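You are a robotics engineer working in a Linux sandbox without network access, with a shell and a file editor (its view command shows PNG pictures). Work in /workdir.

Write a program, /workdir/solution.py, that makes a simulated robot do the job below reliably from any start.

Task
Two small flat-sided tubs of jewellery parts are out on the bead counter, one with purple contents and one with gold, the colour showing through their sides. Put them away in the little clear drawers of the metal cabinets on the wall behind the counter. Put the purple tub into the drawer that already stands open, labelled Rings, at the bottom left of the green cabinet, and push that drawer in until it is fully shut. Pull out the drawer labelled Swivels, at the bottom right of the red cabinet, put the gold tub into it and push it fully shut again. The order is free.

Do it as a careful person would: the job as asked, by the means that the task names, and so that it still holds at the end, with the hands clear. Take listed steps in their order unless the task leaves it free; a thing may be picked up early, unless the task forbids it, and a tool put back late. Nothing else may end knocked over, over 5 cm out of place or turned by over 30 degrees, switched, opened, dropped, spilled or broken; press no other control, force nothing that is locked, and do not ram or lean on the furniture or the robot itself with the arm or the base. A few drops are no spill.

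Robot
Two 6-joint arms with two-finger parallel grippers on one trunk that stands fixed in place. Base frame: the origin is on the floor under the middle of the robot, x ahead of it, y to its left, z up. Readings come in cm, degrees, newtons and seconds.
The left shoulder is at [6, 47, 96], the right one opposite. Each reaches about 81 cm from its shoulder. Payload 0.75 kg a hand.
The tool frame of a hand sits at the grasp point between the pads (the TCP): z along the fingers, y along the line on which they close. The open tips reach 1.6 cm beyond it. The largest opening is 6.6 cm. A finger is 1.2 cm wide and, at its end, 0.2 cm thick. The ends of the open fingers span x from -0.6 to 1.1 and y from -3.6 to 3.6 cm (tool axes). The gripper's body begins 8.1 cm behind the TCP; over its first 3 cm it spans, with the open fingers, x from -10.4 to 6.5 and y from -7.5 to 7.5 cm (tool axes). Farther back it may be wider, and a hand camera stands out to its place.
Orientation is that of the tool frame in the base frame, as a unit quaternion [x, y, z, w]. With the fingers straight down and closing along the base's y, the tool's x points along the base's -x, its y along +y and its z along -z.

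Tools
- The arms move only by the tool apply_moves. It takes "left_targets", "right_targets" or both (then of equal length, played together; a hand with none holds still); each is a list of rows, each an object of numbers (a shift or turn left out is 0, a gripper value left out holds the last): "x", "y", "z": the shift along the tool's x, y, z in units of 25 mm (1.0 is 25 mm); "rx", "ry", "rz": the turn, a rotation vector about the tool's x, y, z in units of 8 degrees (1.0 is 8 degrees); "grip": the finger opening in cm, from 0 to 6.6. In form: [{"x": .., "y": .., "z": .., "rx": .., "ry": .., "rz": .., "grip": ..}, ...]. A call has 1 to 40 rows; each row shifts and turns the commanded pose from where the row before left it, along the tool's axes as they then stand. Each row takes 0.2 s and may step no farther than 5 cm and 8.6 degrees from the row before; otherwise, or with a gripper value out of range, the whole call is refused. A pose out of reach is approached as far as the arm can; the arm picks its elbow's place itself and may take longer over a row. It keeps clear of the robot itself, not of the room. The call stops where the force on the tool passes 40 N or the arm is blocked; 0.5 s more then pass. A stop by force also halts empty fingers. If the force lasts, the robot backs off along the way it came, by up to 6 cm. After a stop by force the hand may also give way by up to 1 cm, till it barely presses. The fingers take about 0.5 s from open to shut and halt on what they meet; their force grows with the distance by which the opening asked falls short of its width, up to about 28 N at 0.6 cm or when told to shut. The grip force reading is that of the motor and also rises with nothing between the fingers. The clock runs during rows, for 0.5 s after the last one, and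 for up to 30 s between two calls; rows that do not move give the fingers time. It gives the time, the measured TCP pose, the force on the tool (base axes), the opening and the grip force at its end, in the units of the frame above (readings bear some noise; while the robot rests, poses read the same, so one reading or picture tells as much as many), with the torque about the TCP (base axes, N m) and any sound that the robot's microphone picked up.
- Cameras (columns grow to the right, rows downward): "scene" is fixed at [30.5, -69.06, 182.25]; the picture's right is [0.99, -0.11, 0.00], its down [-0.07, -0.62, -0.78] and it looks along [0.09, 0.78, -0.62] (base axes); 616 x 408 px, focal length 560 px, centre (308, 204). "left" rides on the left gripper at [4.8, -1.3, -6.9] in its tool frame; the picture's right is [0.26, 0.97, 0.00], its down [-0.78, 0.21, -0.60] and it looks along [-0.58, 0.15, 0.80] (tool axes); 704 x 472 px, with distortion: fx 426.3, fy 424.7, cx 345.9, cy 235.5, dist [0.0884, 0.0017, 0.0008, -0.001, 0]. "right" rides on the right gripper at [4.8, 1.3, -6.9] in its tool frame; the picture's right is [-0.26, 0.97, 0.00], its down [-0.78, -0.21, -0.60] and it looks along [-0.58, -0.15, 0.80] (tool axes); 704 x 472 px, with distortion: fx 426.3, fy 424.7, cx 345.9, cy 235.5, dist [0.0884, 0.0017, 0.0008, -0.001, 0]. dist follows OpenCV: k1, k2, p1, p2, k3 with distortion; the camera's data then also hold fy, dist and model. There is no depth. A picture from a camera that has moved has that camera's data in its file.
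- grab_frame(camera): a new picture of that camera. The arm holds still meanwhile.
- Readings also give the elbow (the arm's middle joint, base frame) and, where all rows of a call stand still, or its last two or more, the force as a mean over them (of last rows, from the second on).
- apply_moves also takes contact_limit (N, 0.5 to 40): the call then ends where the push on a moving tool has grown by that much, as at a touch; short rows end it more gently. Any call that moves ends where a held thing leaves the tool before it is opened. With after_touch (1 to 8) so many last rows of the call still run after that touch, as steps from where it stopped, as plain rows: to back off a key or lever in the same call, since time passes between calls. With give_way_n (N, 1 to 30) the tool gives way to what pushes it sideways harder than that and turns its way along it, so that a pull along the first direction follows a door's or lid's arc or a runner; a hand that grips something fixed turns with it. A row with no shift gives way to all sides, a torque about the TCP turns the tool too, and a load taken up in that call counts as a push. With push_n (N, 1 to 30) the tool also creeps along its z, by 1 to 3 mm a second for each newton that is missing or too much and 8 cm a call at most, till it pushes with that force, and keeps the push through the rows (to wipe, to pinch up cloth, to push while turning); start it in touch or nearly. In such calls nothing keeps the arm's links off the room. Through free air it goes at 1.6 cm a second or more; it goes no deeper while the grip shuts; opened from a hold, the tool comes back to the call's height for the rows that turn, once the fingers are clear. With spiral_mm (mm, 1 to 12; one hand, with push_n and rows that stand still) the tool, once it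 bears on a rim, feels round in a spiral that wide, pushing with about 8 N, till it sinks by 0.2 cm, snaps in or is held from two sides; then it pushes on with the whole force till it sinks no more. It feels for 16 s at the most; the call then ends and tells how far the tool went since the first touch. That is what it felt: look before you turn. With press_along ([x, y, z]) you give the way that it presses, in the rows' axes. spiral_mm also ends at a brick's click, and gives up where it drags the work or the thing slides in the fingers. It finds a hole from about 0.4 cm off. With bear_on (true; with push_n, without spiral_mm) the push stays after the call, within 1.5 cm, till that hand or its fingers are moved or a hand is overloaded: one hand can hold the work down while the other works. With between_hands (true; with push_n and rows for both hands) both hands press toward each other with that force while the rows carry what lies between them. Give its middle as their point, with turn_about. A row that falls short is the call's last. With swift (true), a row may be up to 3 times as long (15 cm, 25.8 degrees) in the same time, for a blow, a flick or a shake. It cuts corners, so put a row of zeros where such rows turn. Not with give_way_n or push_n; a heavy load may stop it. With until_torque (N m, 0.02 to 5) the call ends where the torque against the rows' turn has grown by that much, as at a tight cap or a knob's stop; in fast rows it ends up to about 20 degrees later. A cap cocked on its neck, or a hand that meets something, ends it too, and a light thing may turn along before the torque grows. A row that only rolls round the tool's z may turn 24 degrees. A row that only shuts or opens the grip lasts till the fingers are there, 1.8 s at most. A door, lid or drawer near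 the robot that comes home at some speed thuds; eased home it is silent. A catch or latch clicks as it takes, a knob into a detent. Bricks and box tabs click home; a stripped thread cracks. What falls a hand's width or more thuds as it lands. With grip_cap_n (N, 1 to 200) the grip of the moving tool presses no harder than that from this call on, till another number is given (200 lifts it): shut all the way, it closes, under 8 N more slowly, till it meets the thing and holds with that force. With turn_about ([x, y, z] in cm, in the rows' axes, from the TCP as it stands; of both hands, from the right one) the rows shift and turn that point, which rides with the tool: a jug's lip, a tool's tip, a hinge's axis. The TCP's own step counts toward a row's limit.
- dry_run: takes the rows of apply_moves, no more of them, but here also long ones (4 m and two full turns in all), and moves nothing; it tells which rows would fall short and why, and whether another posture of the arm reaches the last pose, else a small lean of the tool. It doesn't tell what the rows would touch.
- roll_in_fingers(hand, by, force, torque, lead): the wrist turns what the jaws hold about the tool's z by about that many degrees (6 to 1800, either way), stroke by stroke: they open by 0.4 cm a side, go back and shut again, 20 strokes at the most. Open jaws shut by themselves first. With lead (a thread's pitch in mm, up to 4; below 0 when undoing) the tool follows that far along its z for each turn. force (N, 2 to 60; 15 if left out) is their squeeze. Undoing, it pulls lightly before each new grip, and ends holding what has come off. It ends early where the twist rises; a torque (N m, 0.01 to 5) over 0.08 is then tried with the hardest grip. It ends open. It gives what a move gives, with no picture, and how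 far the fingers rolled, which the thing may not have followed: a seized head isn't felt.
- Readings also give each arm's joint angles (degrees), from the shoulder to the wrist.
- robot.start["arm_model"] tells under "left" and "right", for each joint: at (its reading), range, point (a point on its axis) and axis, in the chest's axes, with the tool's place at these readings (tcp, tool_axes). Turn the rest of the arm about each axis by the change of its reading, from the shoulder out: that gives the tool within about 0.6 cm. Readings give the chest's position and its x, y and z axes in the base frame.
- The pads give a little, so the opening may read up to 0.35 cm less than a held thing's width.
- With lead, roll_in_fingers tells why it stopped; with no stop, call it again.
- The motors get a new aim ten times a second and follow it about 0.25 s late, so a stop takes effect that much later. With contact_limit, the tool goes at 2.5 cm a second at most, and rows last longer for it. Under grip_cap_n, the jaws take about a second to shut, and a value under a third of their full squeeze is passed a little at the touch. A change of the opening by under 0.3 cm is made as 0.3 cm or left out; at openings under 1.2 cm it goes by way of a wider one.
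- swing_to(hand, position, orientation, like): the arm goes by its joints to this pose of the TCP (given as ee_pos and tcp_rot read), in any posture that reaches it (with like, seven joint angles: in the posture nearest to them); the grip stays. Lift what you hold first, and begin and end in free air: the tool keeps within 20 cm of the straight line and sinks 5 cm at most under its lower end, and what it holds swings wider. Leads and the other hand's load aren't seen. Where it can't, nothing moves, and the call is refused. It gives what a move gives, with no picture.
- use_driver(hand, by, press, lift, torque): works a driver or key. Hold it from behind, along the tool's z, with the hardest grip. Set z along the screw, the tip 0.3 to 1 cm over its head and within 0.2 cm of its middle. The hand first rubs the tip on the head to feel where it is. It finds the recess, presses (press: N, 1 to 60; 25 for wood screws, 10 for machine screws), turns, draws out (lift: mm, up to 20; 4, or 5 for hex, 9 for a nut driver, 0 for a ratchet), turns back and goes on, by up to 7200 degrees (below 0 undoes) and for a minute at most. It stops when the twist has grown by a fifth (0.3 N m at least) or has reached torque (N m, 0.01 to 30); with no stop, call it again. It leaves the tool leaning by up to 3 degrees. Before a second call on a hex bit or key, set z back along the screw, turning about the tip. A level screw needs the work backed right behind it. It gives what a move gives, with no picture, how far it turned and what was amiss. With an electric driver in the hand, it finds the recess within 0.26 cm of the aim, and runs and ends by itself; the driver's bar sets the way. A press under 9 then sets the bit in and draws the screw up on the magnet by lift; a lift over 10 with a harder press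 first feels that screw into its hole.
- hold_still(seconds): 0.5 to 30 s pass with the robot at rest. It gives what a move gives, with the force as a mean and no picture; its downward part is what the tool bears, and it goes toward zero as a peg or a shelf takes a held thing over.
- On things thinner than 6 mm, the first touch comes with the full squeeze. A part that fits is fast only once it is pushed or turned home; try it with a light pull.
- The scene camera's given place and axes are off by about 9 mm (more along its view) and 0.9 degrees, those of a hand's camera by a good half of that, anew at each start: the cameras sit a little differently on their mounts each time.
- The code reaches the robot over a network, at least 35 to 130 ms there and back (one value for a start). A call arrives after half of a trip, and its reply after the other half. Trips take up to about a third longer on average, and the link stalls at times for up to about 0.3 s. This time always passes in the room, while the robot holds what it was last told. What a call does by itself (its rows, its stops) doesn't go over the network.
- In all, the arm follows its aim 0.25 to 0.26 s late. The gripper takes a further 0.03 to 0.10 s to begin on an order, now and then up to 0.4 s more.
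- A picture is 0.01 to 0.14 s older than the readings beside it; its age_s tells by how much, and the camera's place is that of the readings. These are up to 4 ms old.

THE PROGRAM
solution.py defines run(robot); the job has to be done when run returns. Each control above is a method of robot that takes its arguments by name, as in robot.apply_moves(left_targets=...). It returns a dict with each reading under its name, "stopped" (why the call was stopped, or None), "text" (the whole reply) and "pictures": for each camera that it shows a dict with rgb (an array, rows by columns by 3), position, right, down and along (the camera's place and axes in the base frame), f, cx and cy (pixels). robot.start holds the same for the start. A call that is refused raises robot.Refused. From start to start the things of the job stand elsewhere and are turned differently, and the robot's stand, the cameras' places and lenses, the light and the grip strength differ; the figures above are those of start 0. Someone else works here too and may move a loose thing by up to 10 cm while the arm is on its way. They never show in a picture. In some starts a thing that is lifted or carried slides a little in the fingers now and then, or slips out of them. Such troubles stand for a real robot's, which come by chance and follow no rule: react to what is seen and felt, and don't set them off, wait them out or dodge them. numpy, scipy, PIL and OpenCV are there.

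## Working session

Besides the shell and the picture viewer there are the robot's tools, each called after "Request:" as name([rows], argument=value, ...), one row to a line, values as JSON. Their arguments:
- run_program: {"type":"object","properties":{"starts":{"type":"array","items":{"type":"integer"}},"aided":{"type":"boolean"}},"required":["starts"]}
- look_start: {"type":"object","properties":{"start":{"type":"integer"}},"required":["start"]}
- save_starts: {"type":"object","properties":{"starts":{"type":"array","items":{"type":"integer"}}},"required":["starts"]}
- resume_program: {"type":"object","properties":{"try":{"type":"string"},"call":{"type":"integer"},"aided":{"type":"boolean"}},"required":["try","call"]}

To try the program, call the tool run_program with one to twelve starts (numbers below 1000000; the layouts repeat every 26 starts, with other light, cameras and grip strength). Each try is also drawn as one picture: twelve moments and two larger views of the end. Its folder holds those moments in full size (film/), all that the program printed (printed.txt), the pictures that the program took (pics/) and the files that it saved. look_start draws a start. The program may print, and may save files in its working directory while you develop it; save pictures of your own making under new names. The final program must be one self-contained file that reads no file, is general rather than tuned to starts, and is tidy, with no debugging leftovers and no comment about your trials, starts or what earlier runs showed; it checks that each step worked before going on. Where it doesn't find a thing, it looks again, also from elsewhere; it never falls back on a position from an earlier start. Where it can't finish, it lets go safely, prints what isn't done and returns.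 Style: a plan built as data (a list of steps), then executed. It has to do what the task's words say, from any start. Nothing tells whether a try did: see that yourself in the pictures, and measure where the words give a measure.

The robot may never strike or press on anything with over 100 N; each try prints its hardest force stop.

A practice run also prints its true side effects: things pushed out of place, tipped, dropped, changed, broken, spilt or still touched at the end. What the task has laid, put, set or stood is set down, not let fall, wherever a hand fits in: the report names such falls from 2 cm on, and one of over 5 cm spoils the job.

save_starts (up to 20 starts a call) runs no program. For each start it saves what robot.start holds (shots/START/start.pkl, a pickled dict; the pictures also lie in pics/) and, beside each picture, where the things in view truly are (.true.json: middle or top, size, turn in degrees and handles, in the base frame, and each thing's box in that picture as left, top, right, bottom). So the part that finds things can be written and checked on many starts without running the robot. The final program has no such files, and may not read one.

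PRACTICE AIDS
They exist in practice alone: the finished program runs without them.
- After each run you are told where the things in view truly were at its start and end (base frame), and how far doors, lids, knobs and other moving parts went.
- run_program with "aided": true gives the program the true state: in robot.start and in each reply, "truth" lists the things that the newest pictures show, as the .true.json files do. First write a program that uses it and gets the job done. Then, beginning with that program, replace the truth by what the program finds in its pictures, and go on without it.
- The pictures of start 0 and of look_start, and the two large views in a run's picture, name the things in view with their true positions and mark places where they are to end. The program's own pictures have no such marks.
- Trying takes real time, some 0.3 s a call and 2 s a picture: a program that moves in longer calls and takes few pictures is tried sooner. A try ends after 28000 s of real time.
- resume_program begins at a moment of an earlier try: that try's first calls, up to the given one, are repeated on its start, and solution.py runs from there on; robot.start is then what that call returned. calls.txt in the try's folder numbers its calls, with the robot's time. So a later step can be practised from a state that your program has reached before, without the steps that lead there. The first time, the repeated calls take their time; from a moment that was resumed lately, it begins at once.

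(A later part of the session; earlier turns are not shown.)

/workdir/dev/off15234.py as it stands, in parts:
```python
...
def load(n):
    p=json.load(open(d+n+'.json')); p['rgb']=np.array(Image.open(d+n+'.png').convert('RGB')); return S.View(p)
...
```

View /workdir/dev/sheet_045.png

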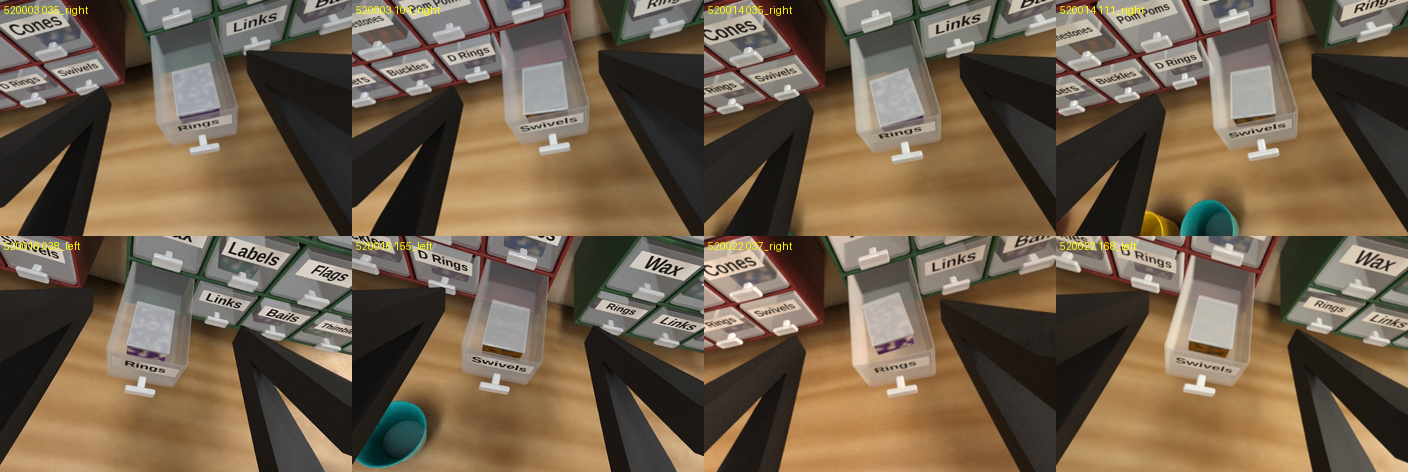

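View /workdir/runs/045_start520016/film.png

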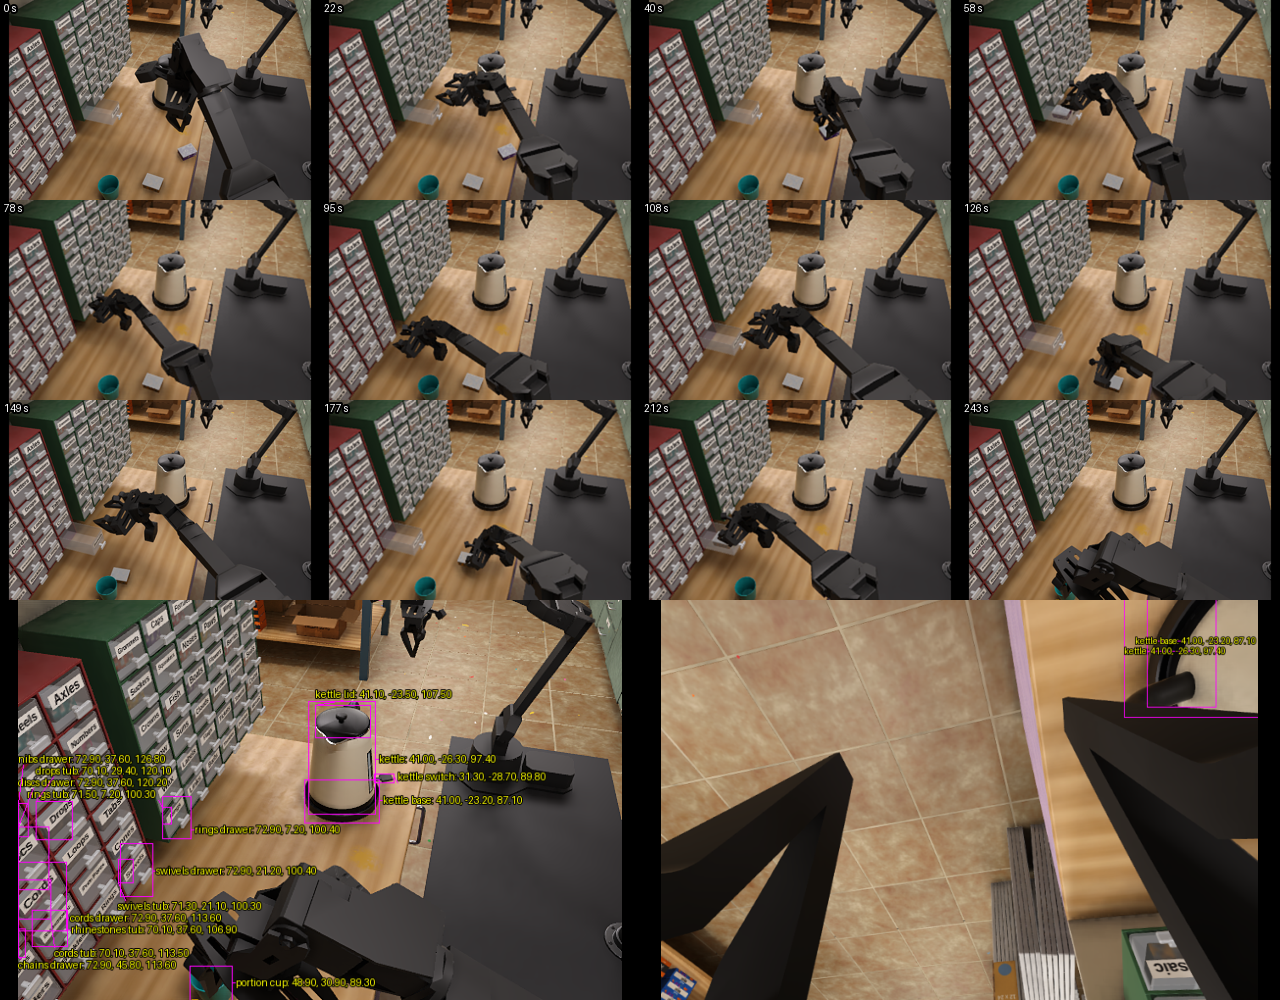

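```bash
cd /workdir/runs/045_start520016; ls film pics | tr '\n' ' '; echo; sed -n 60,112p calls.txt | tr '\n' ';'; python - <<'E'
import json,glob,os
for f in sorted(glob.glob('pics/*.json')):
    d=json.load(open(f)); print(os.path.basename(f), [round(v,1) for v in d['position']], [round(v,2) for v in d['along']])
E
```

```text
film: 00_0s.png 01_22s.png 02_40s.png 03_58s.png 04_78s.png 05_95s.png 06_108s.png 07_126s.png 08_149s.png 09_177s.png 10_212s.png 11_243s.png  pics: 000_left.json 000_left.png 000_right.json 000_right.png 000_scene.json 000_scene.png 001_scene.json 001_scene.png 002_scene.json 002_scene.png 005_left.json 005_left.png 009_left.json 009_left.png 011_left.json 011_left.png 019_left.json 019_left.png 021_left.json 021_left.png 024_left.json 024_left.png 026_left.json 026_left.png 038_left.json 038_left.png 041_left.json 041_left.png 051_left.json 051_left.png 055_left.json 055_left.png 059_left.json 059_left.png 062_left.json 062_left.png 074_left.json 074_left.png 075_scene.json 075_scene.png 077_left.json 077_left.png 081_left.json 081_left.png 084_left.json 084_left.png 096_left.json 096_left.png 099_left.json 099_left.png 101_left.json 101_left.png 102_scene.json 102_scene.png 104_left.json 104_left.png 108_left.json 108_left.png 111_left.json 111_left.png 118_left.json 118_left.png 120_left.json 120_left.png 130_left.json 130_left.png 133_left.json 133_left.png 139_left.json 139_left.png 142_left.json 142_left.png 145_left.json 145_left.png 147_left.json 147_left.png 155_left.json 155_left.png 157_left.json 157_left.png 167_left.json 167_left.png 
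60 110.9 s grab_frame;61 113.1 s apply_moves;62 113.2 s grab_frame;63 116.6 s apply_moves;64 119.9 s apply_moves;65 120.0 s grab_frame;66 123.9 s apply_moves;67 124.7 s apply_moves;68 124.8 s grab_frame;69 126.4 s apply_moves;70 127.2 s apply_moves;71 128.7 s apply_moves;72 130.2 s apply_moves;73 132.6 s apply_moves;74 133.8 s apply_moves;75 135.7 s apply_moves;76 136.5 s apply_moves;77 139.8 s apply_moves;78 140.0 s grab_frame;79 143.3 s apply_moves;80 143.4 s grab_frame;81 146.5 s apply_moves;82 146.7 s grab_frame;83 148.9 s grab_frame;84 151.4 s apply_moves;85 151.6 s grab_frame;86 155.3 s apply_moves;87 158.4 s apply_moves;88 158.5 s grab_frame;89 163.7 s apply_moves;90 164.6 s apply_moves;91 164.7 s grab_frame;92 166.4 s apply_moves;93 167.2 s apply_moves;94 168.8 s apply_moves;95 170.4 s apply_moves;96 172.1 s apply_moves;97 172.2 s grab_frame;98 173.8 s apply_moves;99 173.9 s grab_frame;100 175.9 s apply_moves;101 177.2 s apply_moves;102 178.7 s apply_moves;103 179.7 s apply_moves;104 181.4 s apply_moves;105 183.0 s apply_moves;106 184.5 s apply_moves;107 186.4 s apply_moves;108 186.5 s grab_frame;109 189.9 s apply_moves;110 190.0 s grab_frame;111 191.6 s apply_moves;112 192.4 s apply_moves;000_left.json [21.7, 22.3, 129.8] [0.57, 0.16, -0.81]
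000_right.json [25.4, -45.8, 122.7] [0.57, -0.15, -0.81]
000_scene.json [19.3, 66.0, 167.1] [0.21, -0.71, -0.68]
001_scene.json [19.3, 66.0, 167.1] [0.21, -0.71, -0.68]
002_scene.json [19.3, 66.0, 167.1] [0.21, -0.71, -0.68]
005_left.json [45.7, 8.5, 120.1] [0.5, -0.15, -0.85]
009_left.json [29.9, 11.9, 108.9] [-0.23, -0.47, -0.85]
011_left.json [30.4, 12.4, 100.0] [-0.25, -0.47, -0.85]
019_left.json [30.1, 12.4, 108.8] [-0.24, -0.47, -0.85]
021_left.json [45.9, 9.0, 120.3] [0.5, -0.17, -0.85]
024_left.json [54.3, 9.1, 118.5] [0.39, -0.18, -0.9]
026_left.json [55.1, 9.1, 115.6] [0.33, -0.17, -0.93]
038_left.json [45.9, 8.9, 121.1] [0.52, -0.17, -0.84]
041_left.json [45.7, 9.0, 120.5] [0.51, -0.17, -0.84]
051_left.json [55.1, 9.7, 112.8] [0.53, -0.23, -0.82]
055_left.json [45.5, 23.2, 121.0] [0.51, -0.18, -0.84]
059_left.json [55.1, 22.8, 112.5] [0.41, -0.16, -0.9]
062_left.json [58.1, 22.8, 108.1] [0.4, -0.17, -0.9]
074_left.json [46.0, 23.2, 120.4] [0.52, -0.17, -0.84]
075_scene.json [19.3, 66.0, 167.1] [0.21, -0.71, -0.68]
077_left.json [45.7, 22.9, 120.6] [0.52, -0.18, -0.84]
081_left.json [41.3, 24.6, 108.8] [-0.51, -0.13, -0.85]
084_left.json [41.5, 24.2, 99.9] [-0.52, -0.13, -0.84]
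096_left.json [45.8, 22.9, 120.5] [0.51, -0.17, -0.84]
099_left.json [45.7, 22.9, 120.3] [0.51, -0.17, -0.84]
101_left.json [45.9, 22.9, 122.8] [0.5, -0.17, -0.85]
102_scene.json [19.3, 66.0, 167.1] [0.21, -0.71, -0.68]
104_left.json [46.0, 22.8, 120.5] [0.51, -0.17, -0.84]
108_left.json [48.5, 25.4, 109.4] [-0.4, -0.22, -0.89]
111_left.json [47.3, 25.2, 100.7] [-0.07, -0.18, -0.98]
118_left.json [46.8, 25.3, 109.3] [-0.07, -0.18, -0.98]
120_left.json [39.6, 16.9, 109.2] [-0.09, -0.17, -0.98]
130_left.json [45.8, 17.0, 108.9] [-0.5, -0.17, -0.85]
133_left.json [45.9, 16.8, 99.9] [-0.5, -0.17, -0.85]
139_left.json [45.8, 16.9, 108.6] [-0.5, -0.17, -0.85]
142_left.json [45.7, 23.0, 120.8] [0.52, -0.18, -0.84]
145_left.json [57.2, 23.0, 119.5] [0.19, -0.17, -0.97]
147_left.json [57.0, 23.0, 116.2] [0.19, -0.17, -0.97]
155_left.json [46.0, 23.0, 121.0] [0.51, -0.17, -0.84]
157_left.json [45.8, 23.0, 120.6] [0.51, -0.17, -0.84]
167_left.json [56.3, 22.7, 112.4] [0.39, -0.16, -0.91]
```

```bash
cd /workdir; cat src/e_job.py
```

```text
# ---------------------------------------------------------------- the steps

class Job:
    """The steps of the plan. Each checks its own outcome and raises Trouble if it is wrong."""

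    def __init__(self, robot):
        self.robot, self.room = robot, Room()
        self.arms = [Arm(robot, side) for side in ("left", "right")]
        self.working = self.scene_camera = None
        self.lifted, self.stowed = set(), set()

    # ---- looking

    def scene(self):
        """A new picture of the scene camera, without the hands and forearms."""
        view = View(self.robot.grab_frame(camera="scene")["pictures"]["scene"])
        if self.scene_camera is not None:
            view.camera = self.scene_camera
        for arm in self.arms:
            for centre, radius in zip(*arm.balls(arm.read())):
                view.hide(centre + 0.8 * radius * CUBE, view.camera)
        return view

    def survey(self):
        """Fix the room frame by the cabinets, as the scene camera or else a hand sees them."""
        scene = self.scene()
        self.scene_camera = scene.room_camera(self.room.outs, aim=0.6)
        if self.scene_camera is not None:
            shift = offset(scene.camera, self.scene_camera)[:3] * (0.5, 1, 0)
        else:
            shift = self.survey_by_hand()
            self.scene_camera = shifted(scene.camera, shift)
        for arm in self.arms:
            arm.error[6:] = shift

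    def survey_by_hand(self):
        """The shift into the room frame, from the first lookout that shows the open drawer."""
        for y, arm in itertools.product((25, 12, 38, 31, 18), self.arms):
            side, start = np.sign(arm.shoulder[1]), arm.read()
            lookout = arm.joints_for(pointing(-side * 15, 70, at=(44, side * y, 124)))
            arm.follow(joint_path(start, lookout))
            view = arm.view()
            camera = view.room_camera(self.room.outs, aim=2.0)
            arm.follow(joint_path(lookout, start))
            if camera is not None:
                return offset(view.camera, camera)[:3] * Y
        raise Trouble("the cabinets are not in view")

    def measure(self, arm, view, drawer):
        """Locate a hand by the cabinets and measure a drawer. Tells whether the picture served."""
        outs = self.room.outs
        out = arm.locate(view, outs, drawer)
        if out is not None and drawer and arm.held is None:
            rough = view.drawer_out(drawer)
            if rough is None:
                return False
            if abs(rough - out) > 0.3:
                out = arm.locate(view, {**outs, drawer: rough}, drawer)
        if out is not None and drawer:
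            outs[drawer] = float(np.clip(out, 0, TRAVEL))
        return out is not None

    def look(self, arm, drawer=None):
        """Take a picture and measure it; if it does not serve, look again from farther back."""
        for _ in range(3):
            view = arm.view()
            if self.measure(arm, view, drawer):
                return view
            arm.line(arm.above(shifted(arm.tool(), -2.5 * X), 2))
        raise Trouble(f"the {arm.side} camera does not make out the cabinets")

    def face(self, arm, drawer):
        """Bring a hand to where it overlooks a drawer, or as near as it reaches, and look."""
        self.make_room(arm)
        toward = np.sign(arm.shoulder[1] + arm.error[7] - DRAWER_Y[drawer])
        for aside in range(0, 60, 4):
            at = (50, DRAWER_Y[drawer] + toward * aside, 113)
            for heading in (0, 8, 16):
                goal = pointing(-toward * heading, 66, at=at)
                if arm.reaches(goal, slack=5):
                    self.travel(arm, goal)
                    return self.look(arm, drawer if aside < 10 else None)
        raise Trouble(f"the {arm.side} arm cannot face the cabinets")

    def views_over(self, x, y, ahead, tilt, height):
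        """A hand's picture of a place on the counter, and the scene's, if the hand gets there."""
        arm = self.nearest(y)
        self.ready(arm)
        heading = np.degrees(np.arctan2(y - arm.shoulder[1] - arm.error[7], x)) / 2
        at = np.array([x, y, 100]) + turn("z", heading) @ (ahead * X)
        goal = arm.above(pointing(heading, tilt, at=at), height)
        if arm.reaches(goal) and self.room.clearance(*arm.balls(arm.joints_for(goal))) > 1:
            self.travel(arm, goal)
            yield arm.view()
            yield self.scene()

    def views_of_counter(self):
        """Pictures from the scene camera, from all over the counter, and of each tub's sides."""
        yield self.scene()
        for x, y in itertools.product((37, 48), (7, -7, 21)):
            yield from self.views_over(x, y, ahead=0, tilt=38, height=14)
        for (ahead, tilt), tub in itertools.product(((-8, 60), (8, 14)), self.room.tubs):
            yield from self.views_over(*tub[:2, 3], ahead, tilt, height=4)

    def find(self, colour):
        """The pose of the tub of this colour on the counter.

        If all the views leave a doubt, only what has been seen from close by is taken for a tub.
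        """
        room, told, confirmed = self.room, [], []
        for count, view in enumerate(self.views_of_counter()):
            seen = room.take_in(view, afresh=count == 0)
            told = [(tub, view.colour(tub)) for tub in seen] + told
            confirmed += seen if view.is_close() else []
            found = self.single_out(colour, told)
            if found is not None:
                return found
        room.tubs = [tub for tub in room.tubs if any(apart(tub, old) < 4 for old in confirmed)]
        found = self.single_out(colour, told)
        if found is None:
            raise Trouble(f"the {colour} tub cannot be made out on the counter")
        return found

    def single_out(self, colour, told):
        """The known tub of this colour, as last told or by ruling out the other; else None."""
        tubs = self.room.tubs
        colours = [next((hue for old, hue in told if hue and apart(old, tub) < 4), None)
                   for tub in tubs]
        all_seen = len(tubs) + len(self.stowed) == 2
        wanted = None if all_seen and colour not in colours else colour
        return tubs[colours.index(wanted)] if colours.count(wanted) == 1 else None

    # ---- moving about

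    def nearest(self, y):
        return min(self.arms, key=lambda arm: abs(arm.shoulder[1] + arm.error[7] - y))

    def other(self, arm):
        return self.arms[arm is self.arms[0]]

    def travel(self, arm, goal):
        travel(arm, arm.joints_for(goal), self.room, self.other(arm))

    def park(self, arm):
        """Fold an arm back over its own side, unless it is there."""
        joints = arm.read()
        if abs(joints[0]) > 12 or arm.tool()[0, 3] > 36:
            travel(arm, np.r_[0, -22, 85, 0, 100, joints[5]], self.room, self.other(arm))

    def make_room(self, arm):
        self.park(self.other(arm))
        self.working = arm

    def ready(self, arm):
        """Clear the way for an arm, and locate its hand if that has not been done."""
        self.make_room(arm)
        if not arm.located:
            self.face(arm, "Rings")

    def rest(self):
        for arm in self.arms:
            self.park(arm)

    # ---- tubs

    def choose(self, tub, drawer):
        """The best grasp of a tub, and where to set it down if it cannot go straight to the drawer.

        A tipped tub is righted by quarter turns: first onto its end, and then onto its bottom.
        """
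        arms, room, rest = self.arms, self.room, rest_of(tub)
        placing = {(arm, style): best_placing(arm, hold(style), drawer, room.outs[drawer])[1]
                   for arm in arms for style in STOWING_STYLES}

        def stowing(tub):
            return [grasp._replace(cost=grasp.cost + placing[grasp.arm, grasp.style])
                    for grasp in grasps(arms, tub, room, STOWING_STYLES)]

        def turning(tub):
            return grasps(arms, tub, room, TURNING_STYLES)

        def from_lid_side(tub):
            return [grasp for grasp in turning(tub) if grasp.held[2, 2] < -0.6]

        def least(options):
            return lambda spot: min((grasp.cost for grasp in options(spot)), default=np.inf)

        movable = grasps(arms, tub, room, MOVING_STYLES)
        if rest == "upright":
            direct, cost = stowing(tub), least(stowing)(tub)
            choice = None
            if cost > min(placing.values()) + 1.0:
                choice = best_move(movable, tub, room, "upright", least(stowing), cost - 0.8)
            if choice is None and cost < np.inf:
                choice = min(direct, key=lambda grasp: grasp.cost), None
        elif rest == "on end":
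            choice = (best_move(from_lid_side(tub), tub, room, "upright", least(stowing))
                      or best_move(movable, tub, room, rest, least(from_lid_side)))
        else:
            choice = (best_move(turning(tub), tub, room, "on end", least(from_lid_side))
                      or best_move(movable, tub, room, rest, least(turning)))
        if choice is None:
            raise Trouble("the tub is out of reach")
        return choice

    def pick(self, colour, drawer, tub):
        """Take a tub off the counter. Gives the arm, and where to set the tub down, if need be."""
        for _ in range(8):
            grasp, spot = self.choose(tub, drawer)
            arm, hover = grasp.arm, grasp.arm.above(grasp.tool, 12)
            self.ready(arm)
            miss = offset(arm.tool(), hover)
            away = np.linalg.norm(miss[:3]) > 3 or np.linalg.norm(miss[3:]) > 25
            if away or arm.opening() < WIDE - 0.2:
                arm.grip(WIDE)
                self.travel(arm, hover)
                seen = self.room.take_in(arm.view())
                near = [new for new in seen if apart(new, tub) < 3.5]
                tub = near[0] if near else self.find(colour)
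            elif self.take(grasp, colour):
                return arm, spot
            else:
                tub = self.find(colour)
        raise Trouble(f"the {colour} tub could not be taken")

    def take(self, grasp, colour):
        """Come down on a tub, watching it, and lift it. Tells whether it was still there."""
        arm, tool = grasp.arm, grasp.tool
        for _ in range(4):
            arm.settle(shifted(tool, 3.5 * Z), within=(0.2, 0.2, 0.5))
            tub = arm.view().tub_near(tool @ grasp.held)
            if tub is None:
                arm.line(arm.above(tool, 12))
                return False
            change = offset(tool @ grasp.held, tub)
            tool = tub @ np.linalg.inv(grasp.held)
            if np.abs(change[:3]).max() < 0.5 and abs(change[5]) < 4:
                break
        arm.line(shifted(tool, 0.6 * Z), step=0.8)
        arm.settle(tool, within=(0.2, 0.2, 0.2))
        arm.grip(0)
        self.lifted.add(colour)
        if not arm.grips(grasp.held):
            raise Trouble(f"the fingers closed to {arm.opening():.1f} cm, not on the {colour} tub")
        arm.held = np.linalg.inv(arm.tool()) @ tub
        arm.grasp = grasp._replace(tool=arm.tool(), held=arm.held)
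        self.room.forget(tub)
        arm.line(shifted(tool, 4 * Z), step=1.0)
        arm.line(arm.above(tool, 12))
        if rest_of(tub) == "upright":
            view = arm.view()
            self.check_hold(arm, view)
            if view.colour(arm.tool() @ arm.held) not in (colour, None):
                raise Trouble(f"the tub in the hand is not the {colour} one")
        return True

    def check_hold(self, arm, view):
        """Measure how the tub lies in the fingers now."""
        held = arm.held_tub(view, arm.held) if arm.grips(arm.held) else None
        if held is None:
            raise Trouble("the tub is not in the fingers as it should be")
        arm.held = held

    def set_down(self, arm, spot):
        """Set the held tub on the counter at this pose, and let go.

        A tub that has swung down in the fingers is stood on its low end and laid over about it.
        """
        held = arm.grasp.held
        tool = spot @ np.linalg.inv(held)
        self.travel(arm, arm.above(tool, 12))
        swing = 0
        if rest_of(spot) == "upright":
            now = arm.held_tub(arm.view(), arm.held)
            swing = 80 if now is None else np.linalg.norm(offset(held, now)[3:])
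            tool = spot @ np.linalg.inv(now) if swing < 10 else tool
        if swing < 10:
            arm.line(shifted(tool, 4 * Z))
            arm.line(shifted(tool, 1.0 * Z), step=1.0)
            arm.line(shifted(tool, -0.5 * Z), step=0.4, touching=True)
        else:
            lever = (spot[:3, 3] - placed(tool, GRIP_POINT)) * (1, 1, 0)
            length = np.linalg.norm(lever) + TUB_LENGTH / 2
            for angle in np.radians(np.linspace(min(3 * swing, 80), 0, 7)):
                arc = length * (np.sin(angle) * Z + (1 - np.cos(angle)) * unit(lever))
                arm.line(shifted(tool, arc + 0.4 * Z), step=0.8, touching=True)
        self.let_go(arm, WIDE)
        arm.line(shifted(tool, 4 * Z), step=1.0)
        arm.line(arm.above(tool, 12))

    def let_go(self, arm, opening):
        arm.grip(opening)
        arm.held = None

    def stow(self, colour, drawer):
        """Put a tub into a drawer, after making sure that it stands fully open."""
        if colour in self.lifted:
            arm = self.nearest(DRAWER_Y[drawer])
            self.lay_over(arm, drawer)
            if self.lies_in(arm, drawer):
                return self.stowed.add(colour)
        tub = self.find(colour)
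        self.pull(drawer)
        for _ in range(6):
            arm, tub = self.pick(colour, drawer, tub)
            if tub is None:
                break
            self.set_down(arm, tub)
        else:
            raise Trouble(f"no arm can take the {colour} tub to its drawer")
        self.face(arm, drawer)
        for height in (6.5, 3.0):
            tool = self.placing(arm, drawer)
            arm.settle(over_drawer(arm, tool, height), within=(0.3, 0.15, 0.6))
            view = arm.view()
            self.check_hold(arm, view)
            arm.locate(view, self.room.outs, drawer, 0.1)
        tool = self.placing(arm, drawer)
        arm.settle(over_drawer(arm, tool, 1.2), within=(0.3, 0.12, 0.5))
        arm.line(shifted(tool, -0.2 * Z), step=0.4, touching=True)
        self.let_go(arm, RELEASE)
        arm.line(shifted(tool, 3 * Z - 1.5 * X), step=0.8)
        arm.grip(WIDE)
        if not self.lies_in(arm, drawer):
            raise Trouble(f"the {colour} tub is not seen lying in the {drawer} drawer")
        self.stowed.add(colour)

    def placing(self, arm, drawer):
        """The tool pose at which to let go of the held tub in a drawer."""
        tool, _ = best_placing(arm, arm.held, drawer, self.room.outs[drawer])
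        if tool is None:
            raise Trouble("the tub lies badly in the fingers")
        return tool

    def lies_in(self, arm, drawer):
        """Whether a tub lies flat in an open drawer, as seen from either of two places."""
        def shows(view):
            middle = (FRONT_X - self.room.outs[drawer] + 6, DRAWER_Y[drawer], FLOOR_Z + TUB_HEIGHT)
            tub, fit = view.fit_lid(pose(middle), spread(1.2, 0.4, 0.25, 2, 2, 5), view.camera)
            return fit.count > 50 and fit.share > 0.72 and slant(tub) < 10

        if shows(self.face(arm, drawer)):
            return True
        arm.line(arm.above(arm.tool(), 3))
        return shows(self.look(arm, drawer))

    def lay_over(self, arm, drawer):
        """If a tub stands on end in an open drawer, tip it toward the cabinet, onto its bottom."""
        view, front = self.face(arm, drawer), FRONT_X - self.room.outs[drawer]
        guesses = [resting("on end", front + depth, DRAWER_Y[drawer], 180, on=FLOOR_Z)
                   for depth in (1.8, 3.2, 4.6, 6)]
        tub, score = max((view.fit_tipped(guess, spread(0.6, 0.6, 0.15, 1, 1, 8))
                          for guess in guesses), key=lambda result: result[1])
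        if score > 0.45:
            lid, aside = tub[0, 3], (tub[1, 3] - DRAWER_Y[drawer]) * Y
            tips = (FINGER[0, 1], 0, TIP_Z)
            at = runway(arm, drawer, tips, RIM_Z + 0.3, (lid - 1.5, lid + 3.5), skew_cost=0.02)
            arm.grip(0)
            arm.line(shifted(at(lid - 3), aside + 4 * Z))
            arm.settle(shifted(at(lid - 1.5), aside + 0.4 * Z), within=(0.3, 0.4, 0.3))
            arm.settle(shifted(at(lid - 0.7), aside), within=(0.3, 0.4, 0.15))
            for ahead, rise in ((2, 0.9), (3.5, 1.0), (0, 5)):
                arm.line(shifted(at(lid + ahead), aside + rise * Z), step=0.5, touching=True)
            arm.grip(WIDE)

    # ---- drawers

    def pull(self, drawer):
        """Pinch a drawer's handle by its ends and draw the drawer out, unless it is out."""
        arm = self.nearest(DRAWER_Y[drawer])
        self.face(arm, drawer)
        bar, end = HANDLE_X - self.room.outs[drawer], HANDLE_X - TRAVEL + 0.2
        if bar - end > 0.6:
            pads = (0.4, 0, TIP_Z - 0.8)
            at = runway(arm, drawer, pads, HANDLE_Z, (bar, end - 2.5), skew_cost=0.03)
            arm.grip(4.8)
            arm.line(shifted(at(bar - 5), 4 * Z))
            self.look(arm, drawer)
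            arm.settle(at(bar - 2.2), within=(0.4, 0.15, 0.2))
            arm.locate(arm.view(), self.room.outs)
            arm.settle(at(bar - 0.6), within=(0.3, 0.2, 0.2))
            arm.settle(at(bar), within=(0.15, 0.25, 0.25))
            arm.grip(0, grip_cap_n=15)
            if abs(arm.opening() - 2 * HANDLE_HALF[1]) > 0.6:
                raise Trouble(f"the fingers closed to {arm.opening():.1f} cm, not on the handle")
            self.room.outs[drawer] = HANDLE_X - end
            arm.line(at(end + 1.5), step=0.8)
            arm.line(at(end), step=0.4, touching=True)
            arm.grip(4.8, grip_cap_n=200)
            arm.line(at(end - 2.5), step=1.0)
            arm.line(shifted(at(end - 2.5), 8 * Z))
            self.face(arm, drawer)
        if self.room.outs[drawer] < TRAVEL - 0.9:
            raise Trouble(f"the {drawer} drawer is only {self.room.outs[drawer]:.1f} cm out")

    def shut(self, drawer):
        """Push a drawer home with the closed fingertips on its label."""
        arm = self.nearest(DRAWER_Y[drawer])
        self.face(arm, drawer)
        front = FRONT_X - self.room.outs[drawer]
        tips = (FINGER[0, 2], 0, TIP_Z)
        at = runway(arm, drawer, tips, LABEL_Z + 0.4, (front - 2, FRONT_X + 0.6), skew_cost=0.005)
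        arm.line(shifted(at(front - 2), 4 * Z))
        for beyond, allowed in ((0.2, 0.05), (0.45, 0.1), (0.7, 0.15)):
            arm.grip(0)
            arm.settle(at(FRONT_X - self.room.outs[drawer] - 1.5), within=(0.5, 0.4, 0.4))
            arm.line(at(FRONT_X - 1.2), step=0.6)
            arm.line(at(FRONT_X + beyond), step=0.12, touching=True)
            self.room.outs[drawer] = 0.0
            arm.line(shifted(at(FRONT_X - 4.5), 2 * Z), step=1.2)
            arm.grip(WIDE)
            self.look(arm, drawer)
            if self.room.outs[drawer] < allowed:
                return arm.line(shifted(at(FRONT_X - 10), 7 * Z))
        raise Trouble(f"the {drawer} drawer still stands {self.room.outs[drawer]:.1f} cm out")

    def recover(self):
        """After a trouble, put a held tub back where it was and take the working hand back."""
        arm = self.working
        if arm is None:
            return
        if arm.held is not None and arm.grips(arm.held):
            arm.line(arm.above(arm.tool(), max(1.0, RIM_Z + 8 - arm.tool()[2, 3])))
            self.set_down(arm, arm.grasp.tool @ arm.grasp.held)
            return
        in_drawer = arm.tool()[0, 3] > FRONT_X - TRAVEL - 3
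        arm.held = None
        arm.grip(RELEASE if in_drawer else WIDE, grip_cap_n=200)
        if in_drawer:
            arm.line(shifted(arm.tool(), 2.5 * Z - 2.5 * X), step=1.0)
        arm.line(arm.above(arm.tool(), 5), step=1.0)
        arm.grip(WIDE)


TRIES = 6
PLAN = [
    ("find the cabinets", Job.survey),
    ("put the purple tub into the Rings drawer", Job.stow, "purple", "Rings"),
    ("shut the Rings drawer", Job.shut, "Rings"),
    ("pull out the Swivels drawer", Job.pull, "Swivels"),
    ("put the gold tub into the Swivels drawer", Job.stow, "gold", "Swivels"),
    ("shut the Swivels drawer", Job.shut, "Swivels"),
    ("take the hands clear", Job.rest),
]


def carry_out(job, words, step, *arguments):
    """Run one step of the plan, trying again after a trouble. Tells whether it is done."""
    for _ in range(TRIES):
        try:
            step(job, *arguments)
            return True
        except Exception as trouble:
            print(f"Trying to {words}: {trouble}.")
        for _ in range(2):
            try:
                job.recover()
                break
            except Exception as trouble:
                print(f"Letting go and backing off: {trouble}.")
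    return False


def run(robot):
    job = Job(robot)
    for index, entry in enumerate(PLAN):
        if not carry_out(job, *entry):
            clear = entry is not PLAN[-1] and carry_out(job, *PLAN[-1])
            left = PLAN[index:-1] if clear else PLAN[index:]
            print("Not done:", "; ".join(words for words, *_ in left) + ".")
            return
    print("Both tubs are put away and both drawers are shut.")
```

```bash
cd /workdir/runs/045_start520016; python - <<'E'
from PIL import Image, ImageDraw
fs=['film/06_108s.png','film/07_126s.png','film/08_149s.png','pics/077_left.png','pics/084_left.png','pics/096_left.png']
S=Image.new('RGB',(600*3,400*2))
for i,f in enumerate(fs):
    im=Image.open(f).convert('RGB').resize((600,400)); ImageDraw.Draw(im).text((4,4),f,fill=(255,255,0)); S.paste(im,(600*(i%3),400*(i//3)))
S.save('/workdir/dev/look_520016.png')
E
cat /workdir/src/d_room.py
```

```text
# ---------------------------------------------------------------- the room, and ways through it

class Room:
    """What is known of the drawers and the counter."""

    CELL = 0.5
    PLACES = np.stack(np.meshgrid(np.arange(10, 66, CELL), np.arange(-45, 55, CELL), COUNTER_Z,
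                                  indexing="ij"), axis=-1)[:, :, 0]
    LOW_THINGS_Z = COUNTER_Z + 7
    # Boxes (low corner, high corner, rounding of the upright edges) for the counter, the cabinets,
    # the kettle and the things at the counter's left end.
    BOXES = [((COUNTER_X - 10, -150, 0), (90, 150, COUNTER_Z), 0),
             ((63.9, -150, FRAME_Z), (90, 150, 170), 0),
             ((32.5, -48, 0), (49.5, -21.8, 110.5), 8.5),
             ((24, 45, 0), (66, 150, 100), 0)]

    def __init__(self):
        self.outs = {"Rings": TRAVEL, "Swivels": 0.0}
        self.tubs = []
        self.bare = np.zeros(self.PLACES.shape[:2], bool)
        self.spare = np.zeros(self.bare.shape)

    def take_in(self, view, afresh=False):
        """Note the tubs and the bare wood that a picture shows, and give those tubs."""
        seen = [tub for tub in view.tubs() if not self.screened(view.camera[:3, 3], tub)]
        kept = [] if afresh else self.tubs
        self.tubs = seen + [old for old in kept if all(apart(old, new) > 4 for new in seen)]
        beyond_edge = self.PLACES[..., 0] < COUNTER_X + 1.5
        self.bare = view.bare(self.PLACES, seen) | beyond_edge | (self.bare & (not afresh))
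        cluttered = cv2.morphologyEx(np.uint8(~self.bare), cv2.MORPH_OPEN, np.ones((3, 3)))
        self.spare = self.CELL * cv2.distanceTransform(1 - cluttered, cv2.DIST_L2, 5)
        return seen

    def screened(self, eye, tub):
        """Whether a drawer, whose pale walls can pass for a lid, is in the line of sight."""
        return any(behind(eye, tub[None, :3, 3], *drawer_box(name, out, margin=1.0)).any()
                   for name, out in self.outs.items())

    def forget(self, tub):
        self.tubs = [other for other in self.tubs if apart(other, tub) > 3]

    def clearance(self, centres, radii):
        """The least gap between these balls and the furniture."""
        boxes = list(self.BOXES)
        for name, out in self.outs.items():
            low, high = drawer_box(name, out)
            handle = (low[0] - 1.9, low[1] + 2, 99.5), (low[0], high[1] - 2, 101)
            boxes += [(low, high, 0), (*handle, 0)]
        low, high, rounding = (np.array(part, float)[:, None] for part in zip(*boxes))
        inset = rounding[..., None] * (X + Y)
        away = centres - np.clip(centres, low + inset, high - inset)
        aside = np.maximum(np.linalg.norm(away[..., :2], axis=2) - rounding, 0)
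        return (np.hypot(aside, away[..., 2]) - radii).min()

    def clutter_gap(self, centres, radii):
        """The least gap between these balls and whatever low thing hides the wood."""
        cells = ((centres[:, :2] - self.PLACES[0, 0, :2]) / self.CELL).round().astype(int)
        i, j = np.clip(cells, 0, np.array(self.spare.shape) - 1).T
        over = np.maximum(centres[:, 2] - self.LOW_THINGS_Z, 0)
        return (np.hypot(self.spare[i, j], over) - radii).min()

    def tub_gap(self, centres, radii, but):
        """The least gap between these balls and the tubs, leaving out the one at that pose."""
        gaps = [np.inf]
        for tub in self.tubs:
            if apart(tub, but) > 3:
                local = placed(np.linalg.inv(tub), centres)
                nearest = np.clip(local, TUB_CORNERS[0], TUB_CORNERS[-1])
                gaps.append((np.linalg.norm(local - nearest, axis=1) - radii).min())
        return min(gaps)

    def free_spots(self, tub, rest):
        """Poses on the counter where this tub could be set down in this rest."""
        for x, y in itertools.product((30, 35, 40), range(-12, 25, 4)):
            centre, radius = np.array([(x, y, COUNTER_Z)]), np.array([5.0])
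            if min(self.clutter_gap(centre, radius), self.tub_gap(centre, radius, but=tub)) > 0:
                for heading in range(0, 180 if rest == "upright" else 360, 30):
                    yield resting(rest, x, y, heading)


def joint_path(*stops):
    return np.concatenate([np.linspace(start, end, int(np.abs(end - start).max() / 5) + 2)[1:]
                           for start, end in zip(stops, stops[1:])])


def travel(arm, goal, room, other):
    """Take an arm to these joint readings by the shortest way found that keeps clear."""
    start = arm.read()
    other_centres, other_radii = other.balls(other.read())

    def clearance(joints):
        centres, radii = arm.balls(joints)
        between = (np.linalg.norm(centres[:, None] - other_centres, axis=2)
                   - radii[:, None] - other_radii)
        over_low_things = (centres[:, 2] - radii).min() - room.LOW_THINGS_Z + 1.5
        return min(room.clearance(centres, radii), between.min() - 2, over_low_things)

    def detour(share, spin, back, up):
        via = start + (goal - start) * np.r_[np.full(5, share), spin]
        return start, arm.joints_for(shifted(arm.tool(via), up * Z - back * X)), goal

    def length(stops):
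        return np.linalg.norm(np.diff(stops, axis=0) * (2, 2, 2, 1, 1, 0.5), axis=1).sum()

    margin = min(3.0, clearance(start), clearance(goal)) - 0.5
    slack = min(0, arm.slack(start), arm.slack(goal)) - 0.1
    shapes = itertools.product((0.2, 0.5, 0.8), (0, 0.5, 1), (0, 6, 12), (0, 5, 10, 16))
    for stops in [(start, goal)] + sorted(itertools.starmap(detour, shapes), key=length):
        path = joint_path(*stops)
        if all(arm.slack(joints) > slack and clearance(joints) > margin for joints in path):
            return arm.follow(path)
    raise Trouble(f"the {arm.side} arm finds no clear way")


# ---------------------------------------------------------------- choosing poses

GRIP_POINT = np.array([0.45, 0, TIP_Z])
RELEASE = TUB_WIDTH + 0.5
FINGER_LINES = np.concatenate([
    np.linspace(*finger_corners(RELEASE, side, FINGER[:2]).reshape(2, 4, 3), 25).reshape(-1, 3)
    for side in (-1, 1)])
Grasp = namedtuple("Grasp", "cost arm tool held style")
# A style of grasp: the fingers' tilt, and where they grip, from the near (-1) to the far end (1).
STOWING_STYLES = [(tilt, 1.0) for tilt in range(0, 31, 5)]
MOVING_STYLES = list(itertools.product((0, 10, 20, 30, 38, 46), (0.0, -0.7, 1.0)))
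TURNING_STYLES = [(tilt, -0.8) for tilt in (32, 38, 44, 50)]


def hold(style, up=Z, heading=0):
    """The pose in the tool frame of a tub that is taken in this style with that axis of it up."""
    tilt, where = style
    across = Z if up[1] else Y
    along = np.cross(across, up)
    top = pose(TUB_MIDDLE + up * TUB_SIZE / 2, np.array([along, across, up]).T @ turn("z", heading))
    grip = where * (np.abs(along) @ TUB_SIZE / 2 - 1.0) * X - 1.0 * Z
    return np.linalg.inv(top @ with_point_at(pointing(0, tilt), GRIP_POINT, grip))


def slants(arm, y, tilts):
    """Orientations for work at a drawer, turned and leant to gain reach, and how skew each is."""
    way = np.sign(y - arm.shoulder[1] - arm.error[7])
    return [(pointing(way * heading, tilt, way * lean), heading + lean)
            for tilt, heading, lean in itertools.product(tilts, range(0, 19, 3), (0, 4, 8, 12))]


def lowest_in_drawer(turned, held, drawer, out):
    """The tool pose that holds a tub as low in the drawer as it goes, and the cost of that.

    The cost is how far the tub's middle still sinks, more if its low end is off the floor.
    """
    corners = placed(turned @ held, TUB_CORNERS)
    fingers = placed(turned, FINGER_LINES)
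    inside, width = FRONT_X - out + 0.2, np.ptp(corners[:, 1])
    tub_slant, play = slant(turned @ held), INNER_HALF - 0.4 - width / 2
    if play < 0 or tub_slant > 52:
        return None, np.inf
    # The lowest parts of the fingers are centred too, as far as the tub stays clear of the walls.
    sunk = np.vstack([corners, fingers[fingers[:, 2] < fingers[:, 2].min() + 0.3]])[:, 1]
    middle = corners[:, 1].mean()
    middle = np.clip((sunk.min() + sunk.max()) / 2, middle - play, middle + play)
    shift = np.array([inside + 0.8 - corners[:, 0].min(), -middle, FLOOR_Z - corners[:, 2].min()])
    fingers += shift
    over_wall = fingers[np.abs(fingers[:, 1]) > INNER_HALF + 0.15, 2].min() - RIM_Z + 0.4
    over_front = fingers[fingers[:, 0] < inside, 2].min(initial=np.inf) - FRONT_Z - FRONT_HALF[1]
    gap = max(0.0, -over_wall, -over_front)
    sink = gap + np.ptp(corners[:, 2]) / 2 - TUB_HEIGHT / 2
    tight = 0.3 * (width - TUB_WIDTH)
    steep = 0.03 * max(0, tub_slant - 44)
    return shifted(turned, shift + gap * Z + DRAWER_Y[drawer] * Y), sink + gap + tight + steep


def over_drawer(arm, tool, height):
    """A placing pose raised by this much, and tilted further if it would be out of reach."""
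    for extra in np.linspace(0, 3 * height, 10):
        higher = nudged(tool, (-0.06 * extra, 0, height, 0, -extra, 0))
        if arm.strain(higher) < max(0.2, arm.strain(tool) + 0.05):
            break
    return higher


def best_placing(arm, held, drawer, out):
    """The best tool pose for letting go of this tub in the drawer, and its cost."""
    options = [lowest_in_drawer(turned, held, drawer, out)
               for turned, _ in slants(arm, DRAWER_Y[drawer], range(47, 78, 3))]
    options = [(tool, cost + 1.5 * arm.strain(tool))
               for tool, cost in options if cost < 7 and arm.reaches(tool)]
    return min(options, key=lambda option: option[1], default=(None, np.inf))


def runway(arm, drawer, point, z, xs, skew_cost):
    """Gives pose(x), with this point of the tool at (x, z) before a drawer, in reach at all xs."""
    options = []
    for turned, skew in slants(arm, DRAWER_Y[drawer], range(50, 69, 3)):
        ends = [with_point_at(turned, point, (x, DRAWER_Y[drawer], z)) for x in xs]
        if arm.reaches(*ends):
            cost = max(map(arm.strain, ends)) + skew_cost * skew + 0.004 * abs(slant(turned) - 121)
            options.append((cost, turned))
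    if not options:
        raise Trouble(f"the {drawer} drawer is out of reach")
    turned = min(options, key=lambda option: option[0])[1]
    return lambda x: with_point_at(turned, point, (x, DRAWER_Y[drawer], z))


def effort(arm, tool, room, tub):
    """The cost of this pose of the hand round a tub; it grows near limits and other things."""
    if tool[2, 2] > -0.45:
        return np.inf
    hover = arm.above(tool, 12)
    if not arm.reaches(tool, shifted(tool, 4 * Z), hover, slack=1.5):
        return np.inf
    joints = arm.joints_for(tool)
    centres, radii = arm.balls(joints)
    way_up = centres[2:] + np.linspace(0 * Z, (hover - tool)[:3, 3], 4)[:, None]
    clearance = room.clearance(np.vstack(way_up), np.tile(radii[2:], 4))
    if clearance < 0:
        return np.inf
    return (4.0 * max(0, 0.8 - clearance) + 0.4 * max(0, 1.0 - room.clutter_gap(centres, radii))
            + 2.0 * max(0, 0.2 - room.tub_gap(centres, radii, but=tub))
            + 0.02 * max(0, 12 - arm.slack(joints)) + max(0, 3 - arm.slack(joints))
            + 0.4 * arm.strain(tool) + 0.001 * np.abs(joints - arm.read()).max())


def grasps(arms, tub, room, styles):
    """The ways in which the arms can take a tub, the easiest first."""
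    found = []
    for arm, heading, style in itertools.product(arms, (0, 180), styles):
        held = hold(style, upmost(tub), heading)
        tool = tub @ np.linalg.inv(held)
        found.append(Grasp(effort(arm, tool, room, tub), arm, tool, held, style))
    return sorted((grasp for grasp in found if grasp.cost < np.inf), key=lambda grasp: grasp.cost)


def best_move(firsts, tub, room, rest, onward, limit=np.inf):
    """The grasp and the spot with which a tub is best set down in this rest, or None.

    onward(spot) is the cost of going on from there; all told, it has to stay under the limit.
    """
    best, spots = None, [(onward(spot), spot) for spot in room.free_spots(tub, rest)]
    for further, spot in sorted(spots, key=lambda pair: pair[0]):
        for first, heading in itertools.product(firsts, (0, 180)):
            if further + first.cost < limit:
                down = spot @ pose(np.zeros(3), turn("z", heading))
                tool = down @ np.linalg.inv(first.held)
                cost = further + first.cost + effort(first.arm, tool, room, tub)
                if cost < limit:
                    best, limit = (first, down), cost
    return best
```

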